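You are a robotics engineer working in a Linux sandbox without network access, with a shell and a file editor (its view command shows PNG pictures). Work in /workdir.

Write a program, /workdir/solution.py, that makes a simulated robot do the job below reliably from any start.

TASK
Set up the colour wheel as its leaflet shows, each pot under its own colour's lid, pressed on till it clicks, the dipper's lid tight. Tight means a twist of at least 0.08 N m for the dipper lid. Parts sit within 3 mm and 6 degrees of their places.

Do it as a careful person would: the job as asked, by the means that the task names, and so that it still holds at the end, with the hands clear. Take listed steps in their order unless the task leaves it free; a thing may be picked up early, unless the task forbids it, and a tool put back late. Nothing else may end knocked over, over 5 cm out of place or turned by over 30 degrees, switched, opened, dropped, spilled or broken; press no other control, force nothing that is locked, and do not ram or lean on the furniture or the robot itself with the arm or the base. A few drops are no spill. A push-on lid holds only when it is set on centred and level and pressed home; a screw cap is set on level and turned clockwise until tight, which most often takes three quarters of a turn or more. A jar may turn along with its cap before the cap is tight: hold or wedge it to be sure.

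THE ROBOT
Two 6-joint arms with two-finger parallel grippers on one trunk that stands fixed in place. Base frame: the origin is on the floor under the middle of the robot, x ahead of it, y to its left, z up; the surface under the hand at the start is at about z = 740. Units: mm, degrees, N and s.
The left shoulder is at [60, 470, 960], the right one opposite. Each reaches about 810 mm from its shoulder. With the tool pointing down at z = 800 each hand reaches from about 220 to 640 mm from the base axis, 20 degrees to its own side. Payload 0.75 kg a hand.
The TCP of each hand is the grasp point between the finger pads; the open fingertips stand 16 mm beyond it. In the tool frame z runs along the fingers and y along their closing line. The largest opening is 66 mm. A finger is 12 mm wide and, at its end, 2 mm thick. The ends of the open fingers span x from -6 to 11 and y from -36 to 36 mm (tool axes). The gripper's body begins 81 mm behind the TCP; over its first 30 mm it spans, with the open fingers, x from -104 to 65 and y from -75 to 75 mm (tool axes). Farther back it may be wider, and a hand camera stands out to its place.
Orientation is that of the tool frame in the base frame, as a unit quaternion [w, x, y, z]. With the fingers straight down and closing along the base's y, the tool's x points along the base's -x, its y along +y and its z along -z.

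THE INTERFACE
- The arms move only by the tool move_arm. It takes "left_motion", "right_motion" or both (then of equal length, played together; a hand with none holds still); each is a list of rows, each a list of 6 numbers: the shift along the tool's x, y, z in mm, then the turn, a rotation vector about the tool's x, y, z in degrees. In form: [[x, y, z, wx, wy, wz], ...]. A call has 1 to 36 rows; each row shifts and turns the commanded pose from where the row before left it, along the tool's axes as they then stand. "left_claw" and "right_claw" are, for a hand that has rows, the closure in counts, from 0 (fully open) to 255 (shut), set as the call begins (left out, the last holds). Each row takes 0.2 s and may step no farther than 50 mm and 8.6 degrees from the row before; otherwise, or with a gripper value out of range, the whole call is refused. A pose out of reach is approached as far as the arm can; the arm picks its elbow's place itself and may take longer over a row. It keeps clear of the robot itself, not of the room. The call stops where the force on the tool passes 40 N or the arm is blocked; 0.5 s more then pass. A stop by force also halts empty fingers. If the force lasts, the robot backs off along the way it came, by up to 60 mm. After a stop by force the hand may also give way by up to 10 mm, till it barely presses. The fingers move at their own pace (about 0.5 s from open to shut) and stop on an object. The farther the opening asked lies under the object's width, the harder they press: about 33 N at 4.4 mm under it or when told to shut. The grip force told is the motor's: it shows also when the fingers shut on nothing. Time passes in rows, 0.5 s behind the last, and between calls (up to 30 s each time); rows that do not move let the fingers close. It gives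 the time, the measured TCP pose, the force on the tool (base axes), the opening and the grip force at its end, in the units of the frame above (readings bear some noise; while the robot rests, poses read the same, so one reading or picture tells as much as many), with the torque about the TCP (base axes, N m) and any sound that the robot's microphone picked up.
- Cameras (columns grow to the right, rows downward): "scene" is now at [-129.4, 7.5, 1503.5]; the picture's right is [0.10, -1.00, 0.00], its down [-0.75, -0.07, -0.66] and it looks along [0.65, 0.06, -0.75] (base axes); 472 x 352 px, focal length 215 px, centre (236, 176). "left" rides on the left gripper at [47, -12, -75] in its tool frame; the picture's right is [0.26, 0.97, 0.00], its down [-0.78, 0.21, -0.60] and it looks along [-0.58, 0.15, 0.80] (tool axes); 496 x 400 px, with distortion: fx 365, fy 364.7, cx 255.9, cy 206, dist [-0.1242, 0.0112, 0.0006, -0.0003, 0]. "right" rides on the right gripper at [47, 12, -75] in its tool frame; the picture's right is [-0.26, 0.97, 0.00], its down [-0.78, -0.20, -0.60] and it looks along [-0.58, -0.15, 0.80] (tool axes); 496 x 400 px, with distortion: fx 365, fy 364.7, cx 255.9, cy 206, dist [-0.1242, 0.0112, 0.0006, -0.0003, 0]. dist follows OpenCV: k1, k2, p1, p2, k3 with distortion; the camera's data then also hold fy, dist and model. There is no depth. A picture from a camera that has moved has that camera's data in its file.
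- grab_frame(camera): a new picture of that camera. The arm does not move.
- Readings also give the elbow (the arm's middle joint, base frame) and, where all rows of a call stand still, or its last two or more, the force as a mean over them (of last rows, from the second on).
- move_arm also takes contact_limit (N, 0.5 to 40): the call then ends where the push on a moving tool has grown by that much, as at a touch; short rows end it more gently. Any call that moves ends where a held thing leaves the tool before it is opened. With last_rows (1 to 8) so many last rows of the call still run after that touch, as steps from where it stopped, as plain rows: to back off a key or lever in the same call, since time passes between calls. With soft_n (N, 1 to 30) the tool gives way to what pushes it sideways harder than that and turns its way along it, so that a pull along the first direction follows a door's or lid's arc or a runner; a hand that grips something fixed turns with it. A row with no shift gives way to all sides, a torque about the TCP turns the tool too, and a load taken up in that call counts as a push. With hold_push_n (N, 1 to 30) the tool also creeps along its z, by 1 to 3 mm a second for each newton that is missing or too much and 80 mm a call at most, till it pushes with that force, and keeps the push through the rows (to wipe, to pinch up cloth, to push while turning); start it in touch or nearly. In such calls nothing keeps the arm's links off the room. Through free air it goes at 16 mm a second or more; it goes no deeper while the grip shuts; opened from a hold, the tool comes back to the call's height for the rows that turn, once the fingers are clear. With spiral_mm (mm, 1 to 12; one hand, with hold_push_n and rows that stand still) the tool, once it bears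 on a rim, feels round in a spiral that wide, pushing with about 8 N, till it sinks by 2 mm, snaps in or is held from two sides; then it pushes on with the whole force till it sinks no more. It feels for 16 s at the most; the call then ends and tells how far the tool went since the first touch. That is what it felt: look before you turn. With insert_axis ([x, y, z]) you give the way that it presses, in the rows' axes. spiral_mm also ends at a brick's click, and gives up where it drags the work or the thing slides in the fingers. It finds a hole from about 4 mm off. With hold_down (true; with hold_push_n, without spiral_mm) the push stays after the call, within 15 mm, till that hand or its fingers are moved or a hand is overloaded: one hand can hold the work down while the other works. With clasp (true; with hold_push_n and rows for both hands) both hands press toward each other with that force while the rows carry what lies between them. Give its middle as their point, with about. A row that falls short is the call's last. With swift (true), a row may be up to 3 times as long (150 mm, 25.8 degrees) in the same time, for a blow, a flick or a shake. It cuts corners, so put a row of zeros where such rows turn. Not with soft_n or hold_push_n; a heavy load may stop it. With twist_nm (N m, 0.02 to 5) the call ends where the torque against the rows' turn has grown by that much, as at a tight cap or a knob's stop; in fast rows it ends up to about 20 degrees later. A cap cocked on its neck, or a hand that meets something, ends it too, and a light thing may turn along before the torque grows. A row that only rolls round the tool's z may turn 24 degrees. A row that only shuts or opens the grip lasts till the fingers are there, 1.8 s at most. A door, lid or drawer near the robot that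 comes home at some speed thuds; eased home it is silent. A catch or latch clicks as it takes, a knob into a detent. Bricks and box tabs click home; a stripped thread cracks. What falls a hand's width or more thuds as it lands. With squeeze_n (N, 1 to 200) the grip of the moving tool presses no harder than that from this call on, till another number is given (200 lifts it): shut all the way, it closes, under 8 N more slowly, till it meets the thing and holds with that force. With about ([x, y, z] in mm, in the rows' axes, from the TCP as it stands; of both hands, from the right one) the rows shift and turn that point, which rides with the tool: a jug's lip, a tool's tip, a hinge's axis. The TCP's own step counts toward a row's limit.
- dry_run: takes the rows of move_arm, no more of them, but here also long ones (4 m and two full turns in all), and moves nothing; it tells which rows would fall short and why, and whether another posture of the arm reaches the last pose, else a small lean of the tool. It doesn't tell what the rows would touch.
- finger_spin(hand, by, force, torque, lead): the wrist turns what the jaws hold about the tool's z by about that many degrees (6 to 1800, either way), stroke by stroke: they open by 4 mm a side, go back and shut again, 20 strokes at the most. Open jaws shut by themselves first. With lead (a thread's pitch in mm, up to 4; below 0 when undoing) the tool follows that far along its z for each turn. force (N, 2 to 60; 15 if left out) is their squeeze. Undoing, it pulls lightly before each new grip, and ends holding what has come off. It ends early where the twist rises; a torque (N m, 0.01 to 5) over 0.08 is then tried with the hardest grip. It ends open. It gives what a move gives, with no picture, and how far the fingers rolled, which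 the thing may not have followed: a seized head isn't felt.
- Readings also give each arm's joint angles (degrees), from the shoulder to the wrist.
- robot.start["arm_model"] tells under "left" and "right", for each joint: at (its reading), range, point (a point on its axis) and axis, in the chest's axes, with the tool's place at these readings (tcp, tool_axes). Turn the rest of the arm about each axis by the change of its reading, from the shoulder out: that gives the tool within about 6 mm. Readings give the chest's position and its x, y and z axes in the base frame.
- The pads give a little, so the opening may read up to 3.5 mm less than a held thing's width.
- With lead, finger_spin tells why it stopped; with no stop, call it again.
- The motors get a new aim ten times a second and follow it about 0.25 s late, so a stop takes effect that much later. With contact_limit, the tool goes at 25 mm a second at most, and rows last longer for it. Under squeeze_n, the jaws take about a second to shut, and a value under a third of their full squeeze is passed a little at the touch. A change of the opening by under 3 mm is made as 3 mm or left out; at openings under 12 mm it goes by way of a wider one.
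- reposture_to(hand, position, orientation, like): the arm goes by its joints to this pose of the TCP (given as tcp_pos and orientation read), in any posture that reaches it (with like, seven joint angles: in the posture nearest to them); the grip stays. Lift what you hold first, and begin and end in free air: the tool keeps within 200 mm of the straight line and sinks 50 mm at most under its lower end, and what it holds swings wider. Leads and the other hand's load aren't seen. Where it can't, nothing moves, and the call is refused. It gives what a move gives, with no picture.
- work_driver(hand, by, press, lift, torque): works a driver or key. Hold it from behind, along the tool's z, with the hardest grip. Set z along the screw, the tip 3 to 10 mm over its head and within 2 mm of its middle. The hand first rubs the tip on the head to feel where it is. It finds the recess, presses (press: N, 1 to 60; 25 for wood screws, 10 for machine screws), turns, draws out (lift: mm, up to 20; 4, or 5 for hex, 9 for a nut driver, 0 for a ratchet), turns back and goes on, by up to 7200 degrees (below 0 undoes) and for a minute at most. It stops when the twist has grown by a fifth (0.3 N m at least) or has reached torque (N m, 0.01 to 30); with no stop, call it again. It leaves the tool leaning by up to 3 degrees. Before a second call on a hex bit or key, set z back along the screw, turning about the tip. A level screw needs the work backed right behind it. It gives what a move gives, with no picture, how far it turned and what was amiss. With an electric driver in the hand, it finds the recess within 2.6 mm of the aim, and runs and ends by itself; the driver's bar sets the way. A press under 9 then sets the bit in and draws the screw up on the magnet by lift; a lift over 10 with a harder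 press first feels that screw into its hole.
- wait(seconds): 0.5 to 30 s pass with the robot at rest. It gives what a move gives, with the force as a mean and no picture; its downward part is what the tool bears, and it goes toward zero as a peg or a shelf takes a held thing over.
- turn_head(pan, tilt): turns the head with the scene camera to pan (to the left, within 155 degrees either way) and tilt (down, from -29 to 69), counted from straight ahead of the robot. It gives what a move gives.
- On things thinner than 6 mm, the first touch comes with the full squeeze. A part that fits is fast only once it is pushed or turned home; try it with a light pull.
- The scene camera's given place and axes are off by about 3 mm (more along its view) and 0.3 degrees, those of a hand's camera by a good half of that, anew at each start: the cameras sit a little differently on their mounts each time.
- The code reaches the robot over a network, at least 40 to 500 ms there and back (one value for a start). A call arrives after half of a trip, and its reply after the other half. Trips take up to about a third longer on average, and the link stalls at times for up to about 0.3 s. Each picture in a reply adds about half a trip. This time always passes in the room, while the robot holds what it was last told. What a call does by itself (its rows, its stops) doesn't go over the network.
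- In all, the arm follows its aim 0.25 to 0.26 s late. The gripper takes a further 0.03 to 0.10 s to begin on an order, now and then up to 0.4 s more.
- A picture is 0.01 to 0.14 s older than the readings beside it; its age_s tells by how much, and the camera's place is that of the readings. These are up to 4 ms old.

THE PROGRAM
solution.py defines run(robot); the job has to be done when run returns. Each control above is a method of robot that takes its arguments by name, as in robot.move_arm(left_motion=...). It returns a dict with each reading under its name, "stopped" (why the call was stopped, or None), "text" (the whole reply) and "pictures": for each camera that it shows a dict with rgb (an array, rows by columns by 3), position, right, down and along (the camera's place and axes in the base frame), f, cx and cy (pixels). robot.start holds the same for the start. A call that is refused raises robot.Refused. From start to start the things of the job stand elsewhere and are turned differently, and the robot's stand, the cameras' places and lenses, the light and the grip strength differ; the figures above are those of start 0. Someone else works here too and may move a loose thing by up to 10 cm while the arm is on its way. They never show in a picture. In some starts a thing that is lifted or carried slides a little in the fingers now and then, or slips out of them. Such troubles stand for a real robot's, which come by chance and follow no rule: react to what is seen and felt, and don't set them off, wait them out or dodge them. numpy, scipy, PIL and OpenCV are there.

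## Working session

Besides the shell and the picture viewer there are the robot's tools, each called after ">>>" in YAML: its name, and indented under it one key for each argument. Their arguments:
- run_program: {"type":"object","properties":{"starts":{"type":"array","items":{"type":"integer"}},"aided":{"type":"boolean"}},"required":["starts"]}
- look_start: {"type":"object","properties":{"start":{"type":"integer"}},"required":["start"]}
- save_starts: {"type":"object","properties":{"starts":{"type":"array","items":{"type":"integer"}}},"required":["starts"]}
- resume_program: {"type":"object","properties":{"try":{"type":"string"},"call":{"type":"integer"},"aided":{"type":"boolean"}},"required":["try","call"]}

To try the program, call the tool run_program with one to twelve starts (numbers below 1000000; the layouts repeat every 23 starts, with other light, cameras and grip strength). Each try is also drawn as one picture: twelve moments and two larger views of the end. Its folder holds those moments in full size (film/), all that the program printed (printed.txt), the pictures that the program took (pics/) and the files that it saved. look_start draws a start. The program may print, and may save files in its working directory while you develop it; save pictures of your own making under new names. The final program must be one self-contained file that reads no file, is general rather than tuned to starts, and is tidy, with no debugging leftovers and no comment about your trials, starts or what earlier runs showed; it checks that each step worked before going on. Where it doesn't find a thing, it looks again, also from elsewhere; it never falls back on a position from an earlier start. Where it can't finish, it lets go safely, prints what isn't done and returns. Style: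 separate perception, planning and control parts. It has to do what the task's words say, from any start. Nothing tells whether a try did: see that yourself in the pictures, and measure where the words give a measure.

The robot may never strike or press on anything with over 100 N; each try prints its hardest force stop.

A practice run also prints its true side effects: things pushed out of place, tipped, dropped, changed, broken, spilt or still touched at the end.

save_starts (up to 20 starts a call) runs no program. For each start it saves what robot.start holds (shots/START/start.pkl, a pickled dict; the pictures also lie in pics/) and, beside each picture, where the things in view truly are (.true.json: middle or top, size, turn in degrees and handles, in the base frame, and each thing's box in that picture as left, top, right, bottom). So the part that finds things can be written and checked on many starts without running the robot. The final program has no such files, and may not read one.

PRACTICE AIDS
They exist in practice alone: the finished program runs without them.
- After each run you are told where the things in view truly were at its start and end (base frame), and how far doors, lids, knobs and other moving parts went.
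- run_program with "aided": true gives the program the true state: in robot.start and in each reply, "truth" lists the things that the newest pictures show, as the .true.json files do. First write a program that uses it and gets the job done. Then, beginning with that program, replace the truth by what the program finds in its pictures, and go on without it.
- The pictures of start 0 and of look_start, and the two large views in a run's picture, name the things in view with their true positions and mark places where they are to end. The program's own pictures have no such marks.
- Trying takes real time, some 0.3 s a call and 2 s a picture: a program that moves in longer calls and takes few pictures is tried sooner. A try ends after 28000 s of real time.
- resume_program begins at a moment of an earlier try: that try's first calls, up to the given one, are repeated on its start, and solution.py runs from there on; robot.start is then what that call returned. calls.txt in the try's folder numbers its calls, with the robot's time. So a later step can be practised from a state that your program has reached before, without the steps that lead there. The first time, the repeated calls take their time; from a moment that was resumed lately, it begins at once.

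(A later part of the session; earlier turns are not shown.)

```bash
cd /workdir && wc -l src/*.py && cat dev/build.sh && ls runs | tail -20
```

```text
   268 src/a_head.py
   384 src/b_view.py
   348 src/c_parts.py
   127 src/c_tumbled.py
   454 src/d_plan.py
   199 src/e_arm.py
   217 src/f_job.py
   332 src/g_work.py
  2329 total
#!/bin/bash
# build.sh [experiment.py ...]: joins the parts into dev/lib.py, and makes solution.py from it
cd /workdir; cat src/*.py > dev/lib.py
cp dev/lib.py solution.py
for f in "$@"; do cat dev/$f >> solution.py; done
python3 -m py_compile solution.py
033_start37
033_start38
033_start39
033_start40
033_start42
033_start43
033_start44
033_start57
034_start23
034_start24
034_start25
034_start26
034_start28
034_start34
035_start23
035_start24
035_start25
035_start26
035_start28
035_start34
```

```bash
cd /workdir && cat src/a_head.py
```

```text
"""Sets up the colour wheel: dipper, dipper lid, eight paint pots and their lids.

Perception finds the wheel and the parts with the cameras and calibrates both arms on the
wheel.  Planning chooses arms, grasps and resting places.  Control moves the soft arms by
their joints.  The job at the end strings these together and checks every step.

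Lengths are in mm and angles in radians, unless a name or a comment says degrees.
Poses are 4x4 matrices in the base frame.
"""
import copy
from collections import namedtuple
from contextlib import suppress
from functools import lru_cache

import cv2
import numpy as np
from scipy.ndimage import gaussian_filter1d, maximum_filter1d
from scipy.optimize import least_squares, linear_sum_assignment
from scipy.spatial.transform import Rotation

# ======================================================================================
# The set, its leaflet and the robot's hand
# ======================================================================================

# The leaflet's view from above: colours clockwise from the well with the yellow dot.
COLOURS = ("yellow", "orange", "red", "pink", "purple", "blue", "teal", "green")
DOTTED = ("yellow", "red", "blue")
POT_ORDER = ("pink", "red", "orange", "yellow", "green", "teal", "blue", "purple")
LID_ORDER = ("green", "teal", "blue", "purple", "pink", "red", "orange", "yellow")

TABLE_Z = 740.0
MAT_Z = 752.0
MAT_HALF = np.array([160.0, 400.0])
WHEEL_Z = 769.0
WHEEL_RADIUS = 102.2
WELL_RING = 68.0
WELL_RADIUS = 16.5
WELL_DEPTH = 12.0
SOCKET_APOTHEM = 24.7
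DOT_RING = 93.5
DOT_RADIUS = 6.0

# A kind of part: its greatest radius, its height, the radius of its top face, its width in the
# grip, the jaws' opening round it, and where it is pinched (below its top, behind the fingertips).
Kind = namedtuple("Kind", "name radius height face width opening depth inset")
POT = Kind("pot", 15.0, 34.0, 11.7, 28.5, 40.0, 10.5, 4.0)
LID = Kind("lid", 16.5, 10.0, 12.6, 31.5, 43.0, 6.5, 0.0)
DIPPER = Kind("dipper", 26.5, 49.5, 19.8, 43.3, 57.0, 16.0, 4.0)
CAP = Kind("dipper lid", 24.0, 12.0, 24.0, 47.9, 61.0, 6.5, 0.0)
NECK_RADIUS, NECK_HEIGHT = 13.3, 5.6
HOLLOW_RADIUS = 13.6
PAINT_RADIUS, PAINT_DEPTH = 13.6, 32.0
RIM_RADII, SHOULDER_DEPTH = (19.1, 20.45), 7.6
HEX_APOTHEM, HEX_HEIGHTS = 23.0, (2.5, 14.5)


class Part(namedtuple("Part", "kind colour")):
    """A part of the set.  Its pose is that of the middle of its top, with z along its axis."""

    def __str__(self):
        return f"{self.colour} {self.kind.name}".strip()


THE_DIPPER, THE_CAP = Part(DIPPER, ""), Part(CAP, "")
STEPS = (THE_DIPPER, THE_CAP, *(Part(POT, c) for c in POT_ORDER), *(Part(LID, c) for c in LID_ORDER))

# How far a lid's top stands above what it closes: laid on, and home.
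LID_LAID, LID_HOME = 5.4, 3.7
CAP_LAID, CAP_HOME = 8.7, 4.5

HANDS = ("left", "right")
STAND_FRONT, STAND_TOP = 182.0, 832.0
FULL_OPENING = 66.0
# Outline of a finger as (x, distance out from its pad, z) in the tool frame.
FINGER_TIP = np.array([[-1.7, 0.07, 16.55], [8.2, 0.07, 16.55]])
FINGER_BACK = np.array([[-2.22, 0.07, 15.0], [-20.23, 5.1, -35.0]])
FINGER_FRONT = np.array([[8.22, 3.03, 15.0], [13.3, 13.72, -10.0]])
TIP = np.array([3.2, 0.0, 16.5])


# ======================================================================================
# Geometry
# ======================================================================================

UP = np.array([0.0, 0.0, 1.0])
rad = np.radians


def unit(v):
    return v / (np.linalg.norm(v, axis=-1, keepdims=True) + 1e-12)


def wrap(angle, period=2 * np.pi):
    return (angle + period / 2) % period - period / 2


def turn(vector):
    """Rotation matrix of a rotation vector."""
    return cv2.Rodrigues(np.asarray(vector, float).reshape(3))[0]


def turn_of(matrix):
    """Rotation vector of a rotation matrix."""
    return Rotation.from_matrix(matrix).as_rotvec()


def turn_y(angle):
    c, s = np.cos(angle), np.sin(angle)
    return np.array([[c, 0.0, s], [0.0, 1.0, 0.0], [-s, 0.0, c]])


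def turn_z(angle):
    c, s = np.cos(angle), np.sin(angle)
    return np.array([[c, -s, 0.0], [s, c, 0.0], [0.0, 0.0, 1.0]])


def turn_onto(a, b):
    """The least rotation that takes direction a to direction b."""
    return turn(unit(np.cross(a, b)) * angle_between(a, b))


def angle_between(a, b):
    return np.arctan2(np.linalg.norm(np.cross(a, b)), np.dot(a, b))


def nearest_rotation(matrix):
    u, _, vt = np.linalg.svd(matrix)
    return u @ vt


def heading(v):
    return np.arctan2(v[1], v[0])


def direction(angle):
    """Level unit vector(s) with that heading."""
    return np.stack([np.cos(angle), np.sin(angle), np.zeros_like(angle, float)], -1)


def frame(rotation, position):
    pose = np.eye(4)
    pose[:3, :3] = rotation
    pose[:3, 3] = position
    return pose


def inverse(pose):
    return frame(pose[:3, :3].T, -pose[:3, :3].T @ pose[:3, 3])


def apply(pose, points):
    return np.asarray(points, float) @ pose[:3, :3].T + pose[:3, 3]


def shifted(pose, shift):
    return frame(pose[:3, :3], pose[:3, 3] + shift)


def nudged(pose, step):
    """The pose shifted by step[:3] and turned about its origin by step[3:] (base axes)."""
    return frame(turn(step[3:]) @ pose[:3, :3], pose[:3, 3] + step[:3])


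def step_between(a, b):
    """The step that nudges pose a to pose b."""
    return np.r_[b[:3, 3] - a[:3, 3], turn_of(b[:3, :3] @ a[:3, :3].T)]


def attitude(yaw, pitch):
    """Tool rotation with the fingers leaning from straight down towards the heading yaw."""
    return turn_z(yaw) @ turn_y(np.pi - pitch)


def backed(tool, distance):
    """The tool's pose drawn back along its fingers and a little upwards."""
    return shifted(tool, distance * unit(0.4 * UP - tool[:3, 2]))


def tilt_of(pose):
    return angle_between(pose[:3, 2], UP)


def lies(pose):
    return tilt_of(pose) > rad(60)


def overturned(pose):
    return tilt_of(pose) > rad(135)


def middle_of(kind, pose):
    return apply(pose, -kind.height / 2 * UP)


def upside_down(kind):
    """The turn, in a part's frame, that swaps its ends."""
    return frame(turn_y(np.pi), -kind.height * UP)


def levelled(pose, z):
    """The pose set upright, at that height."""
    return frame(turn_onto(pose[:3, 2], UP) @ pose[:3, :3], np.r_[pose[:2, 3], z])


def stance(top, axis):
    """Pose of a round part with that axis, its x axis in the upright plane through the axis."""
    return frame(turn_z(heading(axis)) @ turn_y(angle_between(axis, UP)), top)


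def ring(radius, count, z=0.0):
    """Points on a circle round the z axis, and their outward directions."""
    outward = direction((np.arange(count) + 0.5) * 2 * np.pi / count)
    return radius * outward + z * UP, outward


def square_grid(half, pitch):
    """Level points, a pitch apart, up to `half` either way from the origin."""
    count = int(half / pitch)
    x, y = np.meshgrid(*[np.arange(-count, count + 1) * pitch] * 2, indexing="ij")
    return np.stack([x, y, np.zeros_like(x)], -1)


class Chain:
    """Kinematics of an arm.  Its angles are: heading, lean of the upper arm, bend of the
    elbow, roll of the forearm, bend of the wrist and roll of the tool."""

    def __init__(self, shoulder, lengths, zeros=np.zeros(6)):
        self.shoulder = np.asarray(shoulder, float)
        self.lengths = np.asarray(lengths, float)
        self.zeros = zeros

    def links(self, angles):
        """The joints' axes, a point on each of them, and the tool's pose."""
        q = angles + self.zeros
        base = turn_z(q[0])
        forearm = base @ turn_y(q[1] + q[2])
        rolled = forearm @ turn_z(q[3])
        tool = rolled @ turn_y(q[4]) @ turn_z(q[5])
        elbow = self.shoulder + self.lengths[0] * (base @ turn_y(q[1]))[:, 2]
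        wrist = elbow + self.lengths[1] * forearm[:, 2]
        axes = np.array([UP, base[:, 1], base[:, 1], forearm[:, 2], rolled[:, 1], tool[:, 2]])
        points = np.array([self.shoulder, self.shoulder, elbow, wrist, wrist, wrist])
        return axes, points, frame(tool, wrist + self.lengths[2] * tool[:, 2])

    def pose(self, angles):
        return self.links(angles)[2]

    def jacobian(self, angles):
        axes, points, tool = self.links(angles)
        return np.vstack([np.cross(axes, tool[:3, 3] - points).T, axes.T])

    def solve(self, pose):
        """Angles for a pose, elbow up; the elbow comes out straight where it is too far."""
        upper, fore, hand = self.lengths
        reach = pose[:3, 3] - hand * pose[:3, 2] - self.shoulder
        azimuth = heading(reach)
        cosine = (reach @ reach - upper ** 2 - fore ** 2) / (2 * upper * fore)
        bend = np.arccos(min(1.0, max(-1.0, cosine)))
        lean = (np.arctan2(np.hypot(reach[0], reach[1]), reach[2])
                - np.arctan2(fore * np.sin(bend), upper + fore * np.cos(bend)))
        rest = (turn_z(azimuth) @ turn_y(lean + bend)).T @ pose[:3, :3]
        wrist = (np.arctan2(rest[1, 2], rest[0, 2]), np.arccos(min(1.0, rest[2, 2])),
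                 np.arctan2(rest[2, 1], -rest[2, 0]))
        return np.array([azimuth, lean, bend, *wrist]) - self.zeros

    def corrected(self, errors):
        """This chain with errors in its zeros (6), its shoulder's place (3) and lengths (3)."""
        return Chain(self.shoulder + errors[6:9], self.lengths + errors[9:12], errors[:6])
```

```bash
cd /workdir && cat src/f_job.py
```

```text
# ======================================================================================
# The job: finding its bearings
# ======================================================================================

# Views of the wheel for calibration: distance, and the tool's yaw, pitch and roll in degrees.
CALIBRATION_VIEWS = ((300, 0, -10, 0), (240, 35, 5, 0), (330, 30, 0, 35), (220, 0, 12, -30), (250, -35, 5, 0),
                     (330, -30, 0, -35), (210, 0, 12, 30), (250, 0, 22, 0), (185, 0, 5, 0))
HEAD_POSES = ((0, 50), (0, 38), (25, 50), (-25, 50), (0, 62))


class Stuck(Exception):
    """The job can't go on."""


class Scout:
    """Moves the hands' cameras over the table and keeps the table's model up to date."""

    def __init__(self, robot):
        self.robot = robot
        self.arms = [Arm(robot, hand) for hand in HANDS]
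        self.out = set(self.arms)  # the arms that aren't parked
        self.unsure = set()  # the loose parts that may have tumbled
        self.table = None

    def travel(self, arm, goal, opening=FULL_OPENING):
        """Takes the tool up, across and down to the goal.  False if the arm was stopped."""
        for other in self.out - {arm}:
            self.park(other)
        self.out.add(arm)
        up, *across = carrying(arm, self.table, goal) if arm.load else crossing(arm, goal)
        return ((up[2, 3] < arm.pose[2, 3] + 3 or arm.move(up, speed=110.0))
                and arm.move(*across, speed=130.0 if arm.load else 220.0, opening=None if arm.load else opening)
                and (abs(across[-1][2, 3] - goal[2, 3]) < 1 or arm.move(goal, speed=110.0)))

    def park(self, arm):
        up, *across = crossing(arm, parking(arm))
        arm.move(up, speed=110.0)
        arm.move(*across, speed=220.0, opening=FULL_OPENING)
        self.out.discard(arm)

    def find_table(self):
        """Finds the wheel and the mat with the head's camera."""
        for arm in self.arms:
            self.park(arm)
        for pan, tilt in HEAD_POSES:
            self.robot.turn_head(pan=pan, tilt=tilt)
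            picture = self.robot.grab_frame(camera="scene")["pictures"]["scene"]
            view = View(picture, camera_pose(picture))
            wheel, contrast = search_wheel(view, frame(np.eye(3), [520.0, 0.0, WHEEL_Z]), 330)
            if contrast > 0.45:
                self.table = Table(search_mat(view, wheel[:3, 3]), wheel)
                return
        raise Stuck("the colour wheel was not found")

    def calibrate(self, arm):
        """Fits the arm's errors to views of the wheel, starting afresh if the wheel is moved.
        Gives what the fit was made from."""
        table, model = self.table, None
        for distance, *turns in CALIBRATION_VIEWS * 4:
            goal = viewpoint(arm, table, table.wheel[:3, 3], distance, *rad(turns))
            if goal is None or not self.travel(arm, goal):
                continue
            picture = arm.picture()
            if model is None:
                start = self.robot.start
                arm.mount = locate_camera([(start["pictures"][arm.hand], start[arm.hand + "_gripper_width"]),
                                           (picture, arm.opening)], arm.mount)
                model = ArmModel(arm.read_chain, arm.mount, [])
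            view = arm.view(picture)
            seen = sight_bare_wheel(view, table.wheel, oriented=bool(model.sightings))
            if seen is None:
                continue
            if np.linalg.norm(seen[:3, 3] - table.wheel[:3, 3]) > 35:
                model.sightings.clear()
            model.sightings.append((arm.angles, inverse(view.pose) @ seen))
            [truth], wheel, misfit = fit_arms([model], levelled(seen, WHEEL_Z))
            if misfit > 1.5:
                del model.sightings[:-1]
                table.wheel = levelled(seen, WHEEL_Z)
                continue
            (arm.chain, arm.mount), table.wheel = truth, wheel
            if len(model.sightings) == len(CALIBRATION_VIEWS):
                return model
        raise Stuck(f"the {arm.hand} hand's camera gave no steady view of the wheel")

    def calibrate_both(self):
        """Calibrates each arm, makes sure that both saw the wheel in one place, and fits them together."""
        models, wheels = {}, {}
        for arm in self.arms:
            models[arm], wheels[arm] = self.calibrate(arm), self.table.wheel
        for arm in self.arms * 3:
            moved = inverse(wheels[arm]) @ self.find_wheel(arm)
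            if np.linalg.norm(moved[:3, 3]) < 3:
                break
            wheels[arm] = self.table.wheel
            models[arm].sightings[:] = [(angles, seen @ moved) for angles, seen in models[arm].sightings]
        truths, self.table.wheel, _ = fit_arms(list(models.values()), levelled(self.table.wheel, WHEEL_Z))
        for arm, truth in zip(models, truths):
            arm.chain, arm.mount = truth

    def find_wheel(self, arm):
        """Looks for the wheel from above, and all round its last place if it isn't there."""
        table = self.table
        for offset in ((0, 0), (0, 90), (0, -90), (90, 0), (-90, 0)):
            goal = viewpoint(arm, table, table.wheel[:3, 3] + [*offset, 0], 300, pitch=rad(-15), high=0.1)
            if goal is not None and self.travel(arm, goal):
                view = arm.view()
                guess, _ = search_wheel(view, table.wheel, 140, table.empty_wells())
                if self.update_wheel(arm, view, guess, (10, 6, 3, 2), least=50):
                    return table.wheel
        raise Stuck("the colour wheel was lost")

    def update_wheel(self, arm, view, guess, spans=(6, 3, 2), least=12):
        """Fits the wheel near a guess, leaving out what parts cover.  False if it isn't there."""
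        table = self.table
        view = view.without([apply(guess @ seat, part_shape(part.kind)) for part, seat in table.seated.items()]
                            + [apply(pose, part_shape(part.kind)) for part, pose in table.loose.items()]
                            + [apply(arm.pose, points) for points in arm.load_shape()])
        outline = wheel_outline(table.empty_wells(), THE_DIPPER not in table.seated)
        fit = fit_outline([view], guess, outline, spans, doubt_of(6, 1.0, 0.3, 4), levelled(guess, WHEEL_Z))
        if fit.matched < least or fit.share < 0.55:
            return False
        table.wheel = fit.pose
        return True

    def look_down(self, point):
        """A view from high above a point, by the nearer hand that can give one; None if none can."""
        for arm in sorted(self.arms, key=lambda arm: -arm.side * point[1] - 40 * (arm in self.out)):
            goal = viewpoint(arm, self.table, point, 290, pitch=rad(-21), high=0.2)
            if goal is not None and self.travel(arm, goal):
                return arm.view()
        return None

    def survey(self):
        """Looks over the whole table: first for the mat's edges, then for all parts."""
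        table = self.table
        views = [view for view in map(self.look_down, survey_spots(table, 0)) if view]
        table.mat = fit_outline(views, table.mat, mat_outline(), (24, 12, 6, 3), doubt_of(8, 0.1, 0.02, 1.5), slack=1.5).pose
        table.loose = agree([sighting for view in views for sighting in sight_parts(view, table)])
        missing = [part for part in STEPS if part not in table.loose]
        if missing and not any(found for _, found in self.search(missing, survey_spots(table, 1) + survey_spots(table, 2))):
            raise Stuck(", ".join(f"the {part}" for part in missing if part not in table.loose) + " could not be found")

    def search(self, wanted, spots):
        """Looks at one spot after another and takes note of parts that have moved.  Yields each view,
        and whether the wanted parts have been found."""
        table, known, sightings = self.table, self.table.poses(), []
        for view in filter(None, map(self.look_down, spots)):
            sightings += [sighting for sighting in sight_parts(view, table) if not mistaken(sighting, known)]
            found = agree(sightings)
            table.loose.update({part: pose for part, pose in found.items() if part not in table.loose
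                                or np.linalg.norm(pose[:3, 3] - table.loose[part][:3, 3]) > 10})
            for part in wanted:
                pose = recognise(view, part, table.loose[part]) if part in table.loose else None
                if pose is not None and not mistaken(Sighting(part, view.eye, pose, 1.0), table.poses()):
                    table.loose[part] = found[part] = pose
            yield view, all(part in found for part in wanted)

    def look_round(self, point, count=3):
        """Close views of a point from some sides."""
        arm, views = max(self.arms, key=lambda arm: arm.side * point[1]), []
        for yaw in rad(40) * (np.arange(count) - (count - 1) / 2):
            goal = viewpoint(arm, self.table, point, 185, yaw, rad(-10), high=0.0)
            if goal is not None and self.travel(arm, goal):
                views.append(arm.view())
        return views

    def locate(self, part):
        """Makes sure where a loose part is, looking ever farther round its last place, and closely at
        whatever may be the part."""
        def found_among(points):
            for point in sorted(points, key=lambda point: np.linalg.norm(point - place)):
                tries = sum(np.linalg.norm(point - other) < 15 for other in examined)
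                examined.append(point)
                if tries < 2 and self.examine(part, point, self.look_round(point, 3 + tries)):
                    return True
            return False

        def on_wheel(point):
            return table.off_wheel(point) < part.kind.radius

        table, examined = self.table, []
        place, seat = (middle_of(part.kind, pose) for pose in (table.loose[part], table.seat(part)))
        if (part in self.unsure or on_wheel(place)) and found_among([place, seat] if on_wheel(place) else [place]):
            return
        spots = sorted((spot for sweep in range(3) for spot in survey_spots(table, sweep)),
                       key=lambda spot: np.linalg.norm(spot - place))
        for view, found in self.search([part], [place, *(place + ring(70.0, 4)[0]), *spots]):
            middle = middle_of(part.kind, table.loose[part])
            if found and (part in self.unsure or on_wheel(middle)) and found_among([middle]):
                return
            if found and not on_wheel(middle) and (part is not THE_DIPPER or self.locate_foot(self.look_round(middle))):
                return
            if found_among(traces_of(view, table, part)):
                return
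        raise Stuck(f"the {part} could not be found")

    def examine(self, part, point, views):
        """Looks in close views for a part that may rest near a point at any height and tilt.  False if it isn't there."""
        table = self.table
        pose = find_pose(views, part, point) if len(views) > 1 else None
        if pose is None or table.is_another(part, pose):
            return False
        table.loose[part] = table.settled(part.kind, pose)
        return part is not THE_DIPPER or tilt_of(pose) > rad(27) or self.locate_foot(views)

    def locate_foot(self, views):
        """Finds out how the dipper's six-sided foot is turned.  False if the views don't agree."""
        sights = [(view, seen) for view in views
                  if (seen := recognise(view, THE_DIPPER, self.table.loose[THE_DIPPER])) is not None]
        if len(sights) < 2 or np.ptp([seen[:3, 3] for _, seen in sights], axis=0).max() > 5:
            return False
        pose = sights[-1][1]
        self.table.loose[THE_DIPPER] = frame(turn_onto(UP, pose[:3, 2]) @ turn_z(orient_dipper(sights)), pose[:3, 3])
        return True
```

```bash
cd /workdir && cat src/d_plan.py
```

```text
# ======================================================================================
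# Planning: what stands where, and where the hand fits
# ======================================================================================

SAFE_Z = 824.0
CARRYING_GAP = 10.0
STANDOFF = 50.0
HOVER = 43.0


@lru_cache(maxsize=None)
def hand_shape(opening):
    """Points over the hand in the tool frame, and the margin that each should keep."""
    z = np.array([16.5, 12, 6, 0, -8, -16, -26, -36, -48, -60, -70, -81.0])
    rear, front, thick = -1.7 + 0.36 * (z - 16.5), 8.2 - 0.2 * (z - 16.5), 2.4 - 0.43 * (z - 16.5)
    corners = [(rear, 0 * z), (front, 0 * z), (rear, thick), ((rear + front) / 2, thick), (front, thick)]
    fingers = [np.c_[x, side * (opening / 2 + out), z] for x, out in corners for side in (-1, 1)]
    x, y = (a.ravel() for a in np.meshgrid(np.linspace(-104, 65, 12), np.linspace(-75, 75, 11)))
    rim = (np.abs(y) == 75) | (x == -104) | (x == 65)
    body = [np.c_[x, y, np.full(len(x), -81.0)], np.c_[x, y, np.full(len(x), -111.0)][rim]]
    camera = [[x, y, -69.0] for x in (52.0, 66.0) for y in (-22.0, -8.0, 8.0, 22.0)]
    wrist = [ring(45.0, 8, z)[0] for z in (-160.0, -220.0)]
    points = np.vstack(fingers + body + [camera] + wrist)
    return points, 0.03 * (TIP[2] - points[:, 2])


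def part_shape(kind):
    """Points on the edges of a part, in its own frame."""
    return np.vstack([ring(kind.radius, 16, z)[0] for z in (0.0, -kind.height)])


def seat_of(part):
    """Pose of a part that sits in its place, in the wheel's frame; lids are just laid on."""
    if part.colour:
        height = POT.height + (LID_LAID if part.kind is LID else 0.0)
        return frame(np.eye(3), WELL_RING * well_direction(part.colour) + (height - WELL_DEPTH) * UP)
    height = DIPPER.height + (CAP_LAID if part.kind is CAP else 0.0)
    return frame(turn_z(np.pi / 6), (height - WELL_DEPTH) * UP)


def sits(pose, seat):
    """Whether a part in that pose sits well in a seat."""
    off = pose[:3, 3] - seat[:3, 3]
    return np.hypot(*off[:2]) < 2.8 and abs(off[2]) < 2.8 and tilt_of(pose) < rad(5)


def base_of(part):
    """The part that a lid closes; None for other parts."""
    return {LID: Part(POT, part.colour), CAP: THE_DIPPER}.get(part.kind)


class Table:
    """The mat, the wheel, the loose parts and the parts that sit in the wheel."""

    def __init__(self, mat, wheel):
        self.mat, self.wheel = mat, wheel
        self.loose = {}
        self.seated = {}

    def poses(self):
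        return {**self.loose, **{part: self.wheel @ seat for part, seat in self.seated.items()}}

    def seat(self, part):
        """Where a part is to be laid; a lid goes where the part that it closes really sits."""
        seat = seat_of(part)
        if base_of(part) in self.seated:
            seat[:2, 3] = self.seated[base_of(part)][:2, 3]
        return self.wheel @ seat

    def is_another(self, part, pose):
        """Whether what was taken for a part in that pose is only the top of another part."""
        offsets = [apply(inverse(known), pose[:3, 3]) for other, known in self.poses().items() if other != part]
        return any(np.hypot(*off[:2]) < 6 and -8 < off[2] < 1.5 for off in offsets)

    def empty_wells(self):
        return [colour for colour in COLOURS if Part(POT, colour) not in self.seated]

    def on_mat(self, points):
        """Points in the mat's frame."""
        return apply(inverse(self.mat), points)

    def off_mat(self, points):
        """How far outside the mat's edge the points lie; negative over it."""
        return (np.abs(self.on_mat(points)[..., :2]) - MAT_HALF).max(-1)

    def off_wheel(self, points):
        return np.linalg.norm(points[..., :2] - self.wheel[:2, 3], axis=-1) - WHEEL_RADIUS

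    def holds(self, points):
        """Whether the points lie over the part of the table that can be worked on."""
        local = self.on_mat(points)
        return (points[..., 0] > STAND_FRONT) & (local[..., 0] < MAT_HALF[0] + 10) & (np.abs(local[..., 1]) < 560)

    def floor(self, points, margin=0.0):
        """Height of what lies under the points, or within a margin of them."""
        return np.where(self.off_wheel(points) < margin, WHEEL_Z,
                        np.where(self.off_mat(points) < margin, MAT_Z, TABLE_Z))

    def settled(self, kind, pose):
        """A part's pose, set squarely on what lies under it if it nearly stands or lies so."""
        tilt = tilt_of(pose) - wrap(tilt_of(pose), np.pi / 2)
        square = frame(turn_z(heading(pose[:3, 2])) @ turn_y(tilt), pose[:3, 3])
        gap = apply(square, part_shape(kind))[:, 2].min() - self.floor(middle_of(kind, pose))
        if abs(tilt - tilt_of(pose)) < rad(5) and abs(gap) < 2.8:
            return shifted(square, -gap * UP)
        return stance(pose[:3, 3], pose[:3, 2])

    def skyline(self, points, margin):
        """Height of the highest thing within a margin of each point.  A loose part counts everywhere,
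        for it may have been moved."""
        heights = np.where(points[:, 0] < STAND_FRONT + margin, STAND_TOP, np.maximum(self.floor(points, margin), MAT_Z))
        for part, pose in self.poses().items():
            near = np.linalg.norm(points[:, :2] - pose[:2, 3], axis=1) < part.kind.radius + margin
            top = apply(pose, part_shape(part.kind))[:, 2].max()
            heights = np.where(near | (part in self.loose), np.maximum(heights, top), heights)
        return heights

    def room(self, points, margins=0.0, without=()):
        """Least distance from the points to a part, the robot's stand or the leaflet, which leans
        back behind the mat; negative if they dig into what lies under them."""
        if (points[:, 2] + 2 - 2 * margins < self.floor(points)).any():
            return -1.0
        leaflet = MAT_HALF[0] + 15 + 0.3 * (points[:, 2] - TABLE_Z) - self.on_mat(points)[:, 0]
        stand = np.maximum(points[:, 0] - STAND_FRONT, points[:, 2] - STAND_TOP) - 2 * margins
        room = (np.minimum(leaflet, stand) - margins).min()
        middle = points.mean(0)
        for part, pose in self.poses().items():
            if part not in without and np.linalg.norm(pose[:2, 3] - middle[:2]) < 220:
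                local = (points - pose[:3, 3]) @ pose[:3, :3]
                aside = np.hypot(local[:, 0], local[:, 1]) - part.kind.radius
                beyond = np.maximum(local[:, 2], -part.kind.height - local[:, 2])
                room = min(room, (np.hypot(np.maximum(aside, 0), np.maximum(beyond, 0)) - margins).min())
        return room

    def free_spots(self, part):
        """Poses in which a part could stand with room round it, those between the arms first."""
        others = np.array([pose[:2, 3] for other, pose in self.poses().items() if other != part] or [[0, 0]])
        spots = []
        for x in -MAT_HALF[0] + np.array([-100.0, -50.0, 45.0, 100.0, 160.0]):
            for y in np.arange(-360.0, 361.0, 40.0):
                spot = apply(self.mat, [x, y, 0.0])
                spot[2] = self.floor(spot) + part.kind.height
                room = min(np.linalg.norm(others - spot[:2], axis=1).min() - 20, self.off_wheel(spot))
                if room > part.kind.radius + 20:
                    spots.append(frame(np.eye(3), spot))
        return sorted(spots, key=lambda spot: abs(spot[1, 3]) + 2 * abs(spot[0, 3] - 330))


def lift_needed(arm, tool):
    """How far the tool has to rise till the hand and its load are higher than any part can be."""
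    return max(0.0, SAFE_Z - apply(tool, arm.shape())[:, 2].min())


def swinging(arm, start, goal, most_turn, least_count):
    """The tool's rotations on its way from one pose to another.  They follow the joints, which keeps the
    wrist from stretching out."""
    first, last = arm.chain.solve(start), arm.chain.solve(goal)
    count = int(max(least_count, np.abs(last - first)[3:].max() / most_turn)) + 2
    return [arm.chain.pose(angles)[:3, :3] for angles in np.linspace(first, last, count)]


def crossing(arm, goal):
    """Poses that lead straight from above the tool to above the goal, clear of all parts."""
    def raised(tool):
        return shifted(tool, lift_needed(arm, tool) * UP)

    start, goal = raised(arm.pose), raised(goal)
    rotations = swinging(arm, start, goal, 0.5, np.linalg.norm(goal[:3, 3] - start[:3, 3]) / 150)
    return [raised(frame(*pose)) for pose in zip(rotations, np.linspace(start[:3, 3], goal[:3, 3], len(rotations)))]


def skirting(start, gate, goal, radius):
    """A level way that leads round a circle about the origin to a gate and from there straight to the
    goal: a cost, which is highest inside the circle, the way's corners, and how far along it they lie."""
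    band = np.linspace(start, gate, 16)
    for _ in range(100):
        band[1:-1] = (band[:-2] + band[2:]) / 2
        band = unit(band) * np.maximum(np.linalg.norm(band, axis=1, keepdims=True), radius)
    corners = np.vstack([start, band, goal])
    lengths = np.r_[0.0, np.linalg.norm(np.diff(corners, axis=0), axis=1).cumsum()]
    return lengths[-1] + 4 * (lengths[-1] - lengths[-2]), corners, lengths


def carrying(arm, table, goal):
    """A crossing with a load.  It keeps low and, as far as the arm reaches, beside the wheel, so that a
    part that slips has a short fall onto flat ground."""
    centre, level = table.wheel[:2, 3], min(arm.pose[2, 3], goal[2, 3])
    start, end = arm.pose[:2, 3] - centre, goal[:2, 3] - centre
    radius = min(WHEEL_RADIUS + arm.load.kind.radius + 20, np.linalg.norm([start, end], axis=1).max())
    ways = [skirting(start, gate, end, radius) for gate in (end, start, *ring(radius, 16)[0][:, :2])]
    for _, corners, lengths in sorted(ways, key=lambda way: way[0]):
        rotations = swinging(arm, arm.pose, goal, 0.15, lengths[-1] / 25)
        xs, ys = (np.interp(np.linspace(0, lengths[-1], len(rotations)), lengths, values) for values in (centre + corners).T)
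        tools = [frame(rotation, [x, y, level]) for rotation, x, y in zip(rotations, xs, ys)]
        shapes = [apply(tool, arm.shape()) for tool in tools]
        lifts = np.array([(table.skyline(points, 12.0) + CARRYING_GAP - points[:, 2]).max() for points in shapes])
        tools = [shifted(tool, max(0.0, lift) * UP) for tool, lift in zip(tools, maximum_filter1d(lifts, 3))]
        if all(map(arm.reaches, tools)):
            return tools
    return crossing(arm, goal)


def parking(arm):
    return frame(attitude(0.0, 0.0), arm.chain.shoulder + [230.0, 0.0, -10.0])


def survey_spots(table, sweep):
    """Points to look at, row by row; each of three sweeps covers the gaps of those before it."""
    xs, ys = (((-225, -75, 75), range(340, -341, -170)), ((-225, -75, 75), range(-425, 426, 170)),
              ((-290, -150, 0), range(480, -481, -120)))[sweep]
    return [apply(table.mat, [x, y, 8.0]) for row, y in enumerate(ys) for x in xs[::-1 if row % 2 else 1]]


def viewpoint(arm, table, target, distance, yaw=0.0, pitch=0.0, roll=0.0, high=0.15):
    """A tool pose, clear of everything, from which the hand's camera sees the target `high` of
    its focal length above the picture's middle.  None if the arm has no such pose."""
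    spot = apply(arm.mount, distance * unit(np.array([0.0, -high, 1.0])))
    points, margins = hand_shape(FULL_OPENING)
    for extra in rad(np.arange(0, 75, 3)):
        rotation = attitude(heading(target - arm.chain.shoulder) + yaw, pitch + extra) @ turn_z(roll)
        tool = frame(rotation, target - rotation @ spot)
        tool = shifted(tool, lift_needed(arm, tool) * UP)
        if arm.reaches(tool, rad(22)) and table.room(apply(tool, points), margins) > 10:
            return tool
    return None


# ======================================================================================
# Planning: grasps and ways to the wheel
# ======================================================================================

SPINS = rad(np.arange(0, 360, 10))
# How far the fingers lean in a grasp and, at the end of the reach, how far short of a part's middle they pinch.
LEANS = rad([-46, -38, -25, -12, 0, 8, 16, 22, 27, 31, 35, 40, 45, 50, 55, 55, 55, 57])
SHORTFALLS = np.r_[np.zeros(len(LEANS) - 3), 4.0, 8.0, 10.0]
SEATING_LEANS = np.flatnonzero((LEANS > rad(-15)) & (LEANS < rad(42)))
SEATING_COSTS = (np.maximum(0.0, LEANS[:, None] - rad(22)) / rad(6)) ** 2
RESTING_COST = 4.0
MOST_DROP = 6.0
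STROKE = rad(90)
WELL_SLACK = WELL_RADIUS - 6.0

Move = namedtuple("Move", "cost arm grasp goal")
NO_MOVE = Move(np.inf, None, None, None)
Drag = namedtuple("Drag", "cost arm tool shift blockers")


def grasp_on(kind, spin, lean, shortfall=0.0):
    """Pose of the tool in a part's frame."""
    rotation, pinch = attitude(spin, lean), -kind.depth * UP - shortfall * direction(spin)
    return frame(rotation, pinch - rotation @ (TIP + [4 * np.sin(lean), 0.0, -kind.inset]))


def strain(arm, tool):
    """How awkward a pose is for the arm's joints; inf if it is out of reach."""
    if not arm.reaches(tool):
        return np.inf
    _, lean, bend, twist, wrist, roll = np.degrees(arm.chain.solve(tool))
    pitch = np.degrees(np.arccos(min(1.0, -tool[2, 2])))
    return ((max(0.0, lean - 76) / 2) ** 2 + (max(0.0, 45 - bend) / 16) ** 2 + (max(0.0, 30 - wrist) / 10) ** 2
            + (max(0.0, pitch - 15) / 18) ** 2 + (twist / 60) ** 2 + (roll / 120) ** 2)


def room_round(table, part, tool):
    """The room that the open hand has round a part, in this pose and on its way in."""
    points, margins = hand_shape(part.kind.opening)
    points = np.vstack([apply(backed(tool, distance), points) for distance in (0.0, 15.0)])
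    return table.room(points, np.r_[margins, margins], (part, base_of(part)))


def effort(arm, table, part, tool):
    """How awkward it is to have the open hand round a part in this pose; inf if it can't be."""
    cost = strain(arm, tool)
    if not np.isfinite(cost) or not arm.reaches(backed(tool, STANDOFF)):
        return np.inf
    room = room_round(table, part, tool)
    return cost + (max(0.0, 8 - room) / 2.5) ** 2 if room > 1.0 else np.inf


def efforts(arm, table, part, pose, leans):
    """The effort of the better grasps on a part that stands so, by lean and spin.  Near the table
    the jaws have to close level, so a part that leans or lies there leaves only two spins."""
    costs = np.full((len(LEANS), len(SPINS)), np.inf)
    level = tilt_of(pose) > rad(15 if table.off_wheel(pose[:3, 3]) > 0 else 60)
    spins = range(0, len(SPINS), len(SPINS) // 2 if level else 1)
    for i in leans:
        tools = {j: pose @ grasp_on(part.kind, SPINS[j], LEANS[i], SHORTFALLS[i]) for j in spins}
        for least, j in sorted((strain(arm, tool), j) for j, tool in tools.items()):
            if least < costs[i].min() + (3.0 if part.kind is DIPPER else 0.0):
                costs[i, j] = effort(arm, table, part, tools[j])
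    return costs + SHORTFALLS[:, None] / 2


def best_move(arm, part, taking, giving, goal):
    """Pairs the efforts of taking a part and of giving it up.  A round part may be given up at
    any spin; the dipper's foot fits only every sixth of a turn."""
    period = len(SPINS) // 6 if part.kind is DIPPER else 1
    giving = giving.reshape(len(LEANS), -1, period).min(1)
    costs = taking + np.tile(giving, len(SPINS) // period) + (np.minimum(LEANS, 0)[:, None] / 0.6) ** 2
    i, j = np.unravel_index(costs.argmin(), costs.shape)
    return Move(costs[i, j], arm, grasp_on(part.kind, SPINS[j], LEANS[i], SHORTFALLS[i]), goal)


def usable(costs):
    return np.flatnonzero(np.isfinite(costs).any(1))


def cheapest(moves):
    return min([NO_MOVE, *moves], key=lambda move: move.cost)


def plan_move(arms, table, part, direct=True):
    """The next move of a loose part: to its seat (goal None) or, where no hand can well take it
    there, to a spot from which one can.  Its cost is that of the whole way; inf if there is none."""
    seat = shifted(table.seat(part), (0.0 if base_of(part) else MOST_DROP) * UP)
    taking = {arm: efforts(arm, table, part, table.loose[part], range(len(LEANS))) for arm in arms}
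    seating = {arm: efforts(arm, table, part, seat, SEATING_LEANS) + SEATING_COSTS for arm in arms}
    best = cheapest(best_move(arm, part, taking[arm], seating[arm], None) for arm in arms if direct)
    least = RESTING_COST + min(c.min() for c in taking.values()) + min(c.min() for c in seating.values())
    for count, spot in enumerate(table.free_spots(part) if np.isfinite(least) else ()):
        if best.cost < least + 1.0 + count / 4:
            break
        resting = {arm: efforts(arm, table, part, spot, np.union1d(usable(taking[arm]), usable(seating[arm])))
                   for arm in arms}
        first = cheapest(best_move(arm, part, taking[arm], resting[arm], spot) for arm in arms)
        second = cheapest(best_move(arm, part, resting[arm], seating[arm], None) for arm in arms)
        best = cheapest([best, first._replace(cost=first.cost + second.cost + RESTING_COST)])
    if lies(table.loose[part]) and min(c.min() for c in taking.values()) > 8.0:
        shift = plan_lying_move(arms, table, part)
        return shift if np.isfinite(shift.cost) else best
    return best


def plan_lying_move(arms, table, part):
    """A move for a part that lies or stands on its head.  It is laid where a hand can slant onto its top to stand
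    it up or, failing that, stood on its head where a hand can slant onto it to lay it down."""
    def easiest(arm, pose, grasp):
        spins = SPINS[::3] if tilt_of(pose) > rad(165) else (0.0, np.pi)
        grasps = [frame(turn_z(spin), 0.0) @ grasp for spin in spins]
        return cheapest(Move(effort(arm, table, part, pose @ grasp), arm, grasp, pose) for grasp in grasps)

    def handiest(poses, grasp, count):
        return sorted((cheapest(easiest(arm, pose, grasp) for arm in arms) for pose in poses), key=lambda move: move.cost)[:count]

    kind, spots, under = part.kind, table.free_spots(part), upside_down(part.kind)
    lying = [stance(spot[:3, 3] + (kind.radius - kind.height) * UP, -direction(yaw))
             for spot in spots for yaw in rad([-60, -30, 0, 30, 60])]
    next_moves = handiest(lying, grasp_on(kind, 0.0, rad(-38)), 12)
    next_moves += [move._replace(cost=move.cost + 30.0)
                   for move in handiest([spot @ under for spot in spots], under @ grasp_on(kind, 0.0, rad(52)), 4)]
    grasps = [grasp_on(kind, 0.0, lean) for lean in rad([-90, -75, -60, 75, 90, 105])]
    grasps += [under @ grasp_on(kind, 0.0, lean) for lean in rad([-40, 0, 20, 35, 45, 52])]
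    return cheapest(take._replace(cost=take.cost + easiest(take.arm, later.goal, grasp).cost + later.cost, goal=later.goal)
                    for arm in arms for grasp in grasps if (take := easiest(arm, table.loose[part], grasp)).arm
                    for later in next_moves if later.arm)


def shut_in(arms, table, part):
    """Whether a part that can be taken now will be hard to take once those before it are seated."""
    def ease(state):
        return min(efforts(arm, state, part, table.loose[part], range(len(LEANS))).min() for arm in arms)

    later = Table(table.mat, table.wheel)
    later.seated = {other: seat_of(other) for other in STEPS[:STEPS.index(part)]}
    later.loose = {other: pose for other, pose in table.loose.items() if other not in later.seated}
    return table.off_wheel(table.loose[part][:3, 3]) < 150 and ease(later) > ease(table) + 3.0


def blocker_of(arms, table, part):
    """A loose neighbour that keeps the hands from a part and can itself be moved; None if none."""
    def distance(other):
        return np.linalg.norm(table.loose[other][:3, 3] - table.loose[part][:3, 3])

    for other in sorted(table.loose, key=distance)[1:4]:
        cleared = copy.copy(table)
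        cleared.loose = {key: pose for key, pose in table.loose.items() if key != other}
        if plan_move(arms, cleared, part).arm and plan_move(arms, table, other, direct=False).arm:
            return other
    return None


def plan_release(arm, table, goal, drops, most_turn=np.pi):
    """The tool's pose for letting go of the arm's load at one of `drops` above a goal, turned no
    farther than `most_turn` from how it is now; None if there is none."""
    part = arm.load
    spins = SPINS[::len(SPINS) // 6] if part.kind is DIPPER else SPINS
    if lies(goal) and not overturned(goal):
        spins = np.array([0.5, 1.5]) * np.pi - heading(arm.held[1, :3])
    options = [(drop / 3, shifted(goal, drop * UP) @ frame(turn_z(spin), 0.0) @ inverse(arm.held))
               for drop in drops for spin in spins]
    costs = [extra + effort(arm, table, part, tool) if np.linalg.norm(step_between(arm.pose, tool)[3:]) <= most_turn
             else np.inf for extra, tool in options]
    return options[int(np.argmin(costs))][1] if np.isfinite(min(costs)) else None


def plan_riddance(arm, table):
    """The tool's pose in which its load, turned as it is, just touches a free spot; None if there is none."""
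    lowest = apply(frame(arm.pose[:3, :3], 0.0), arm.shape())[:, 2].min()
    tools = [frame(arm.pose[:3, :3], np.r_[spot[:2, 3], table.floor(spot[:3, 3]) + 2 - lowest])
             for spot in table.free_spots(arm.load)]
    return next(filter(arm.reaches, tools), None)


def seats_in_reach(arms, wheel, most_lean):
    """Whether every well has a hand that can bring a pot over it with fingers that lean no farther."""
    def reached(top):
        return any(arm.reaches(shifted(grasp_on(POT, heading(top - arm.chain.shoulder), lean), top))
                   for arm in arms for lean in (0.0, most_lean / 2, most_lean))

    return all(reached((wheel @ seat_of(Part(POT, colour)))[:3, 3] + MOST_DROP * UP) for colour in COLOURS)


def plan_drag(arms, table):
    """The shortest drag, by shut fingers in an empty well, that brings all wells within reach.
    It goes along the well's own direction, which leaves the wheel's turn as it is.  None if there is none."""
    points, margins = hand_shape(0.0)
    drags = []
    for colour in table.empty_wells():
        way = table.wheel[:3, :3] @ well_direction(colour)
        length = next((length for length in range(15, 121, 5)
                       if seats_in_reach(arms, shifted(table.wheel, length * way), rad(33))), None)
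        if length is None or table.off_mat(table.wheel[:3, 3] + length * way) > -WHEEL_RADIUS:
            continue
        path = table.wheel[:2, 3] + np.linspace(0, length, 9)[:, None] * way[:2]
        blockers = [part for part, pose in table.loose.items()
                    if np.linalg.norm(path - pose[:2, 3], axis=1).min() < WHEEL_RADIUS + part.kind.radius + 8]
        well = table.wheel[:3, 3] + WELL_RING * way - 7 * UP
        for arm in arms:
            for lean in rad([0, 8, 16, 24]):
                rotation = attitude(heading(well - arm.chain.shoulder), lean)
                tool = frame(rotation, well - rotation @ TIP)
                if table.room(apply(shifted(tool, 8 * UP), points), margins) > 4:
                    cost = strain(arm, tool) + length / 3 + 6 * len(blockers)
                    drags.append(Drag(cost, arm, tool, (length + WELL_SLACK) * way, blockers))
    return min((drag for drag in drags if np.isfinite(drag.cost)), key=lambda drag: drag.cost, default=None)


def hovering(tool):
    """A pose above a place of release, from which the camera sees past the load onto its seat."""
    return shifted(tool, HOVER * UP - tool[:3, :3] @ [17.0, 0.0, 40.0] * [1, 1, 0])


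def plan_strokes(arms, table, cap):
    """The arm, and the tool's poses along a clockwise stroke, for screwing a cap that stands so."""
    strokes = []
    for arm in arms:
        spins = heading(cap[:3, 3] - arm.chain.shoulder) + np.linspace(STROKE / 2, -STROKE / 2, 19)
        for lean in LEANS[LEANS > 0]:
            tools = [frame(np.eye(3), cap[:3, 3]) @ grasp_on(CAP, spin, lean) for spin in spins]
            strokes.append((max(effort(arm, table, THE_CAP, tool) for tool in tools[::6]), arm, tools))
    cost, arm, tools = min(strokes, key=lambda stroke: stroke[0])
    return (arm, tools) if np.isfinite(cost) else (None, None)
```

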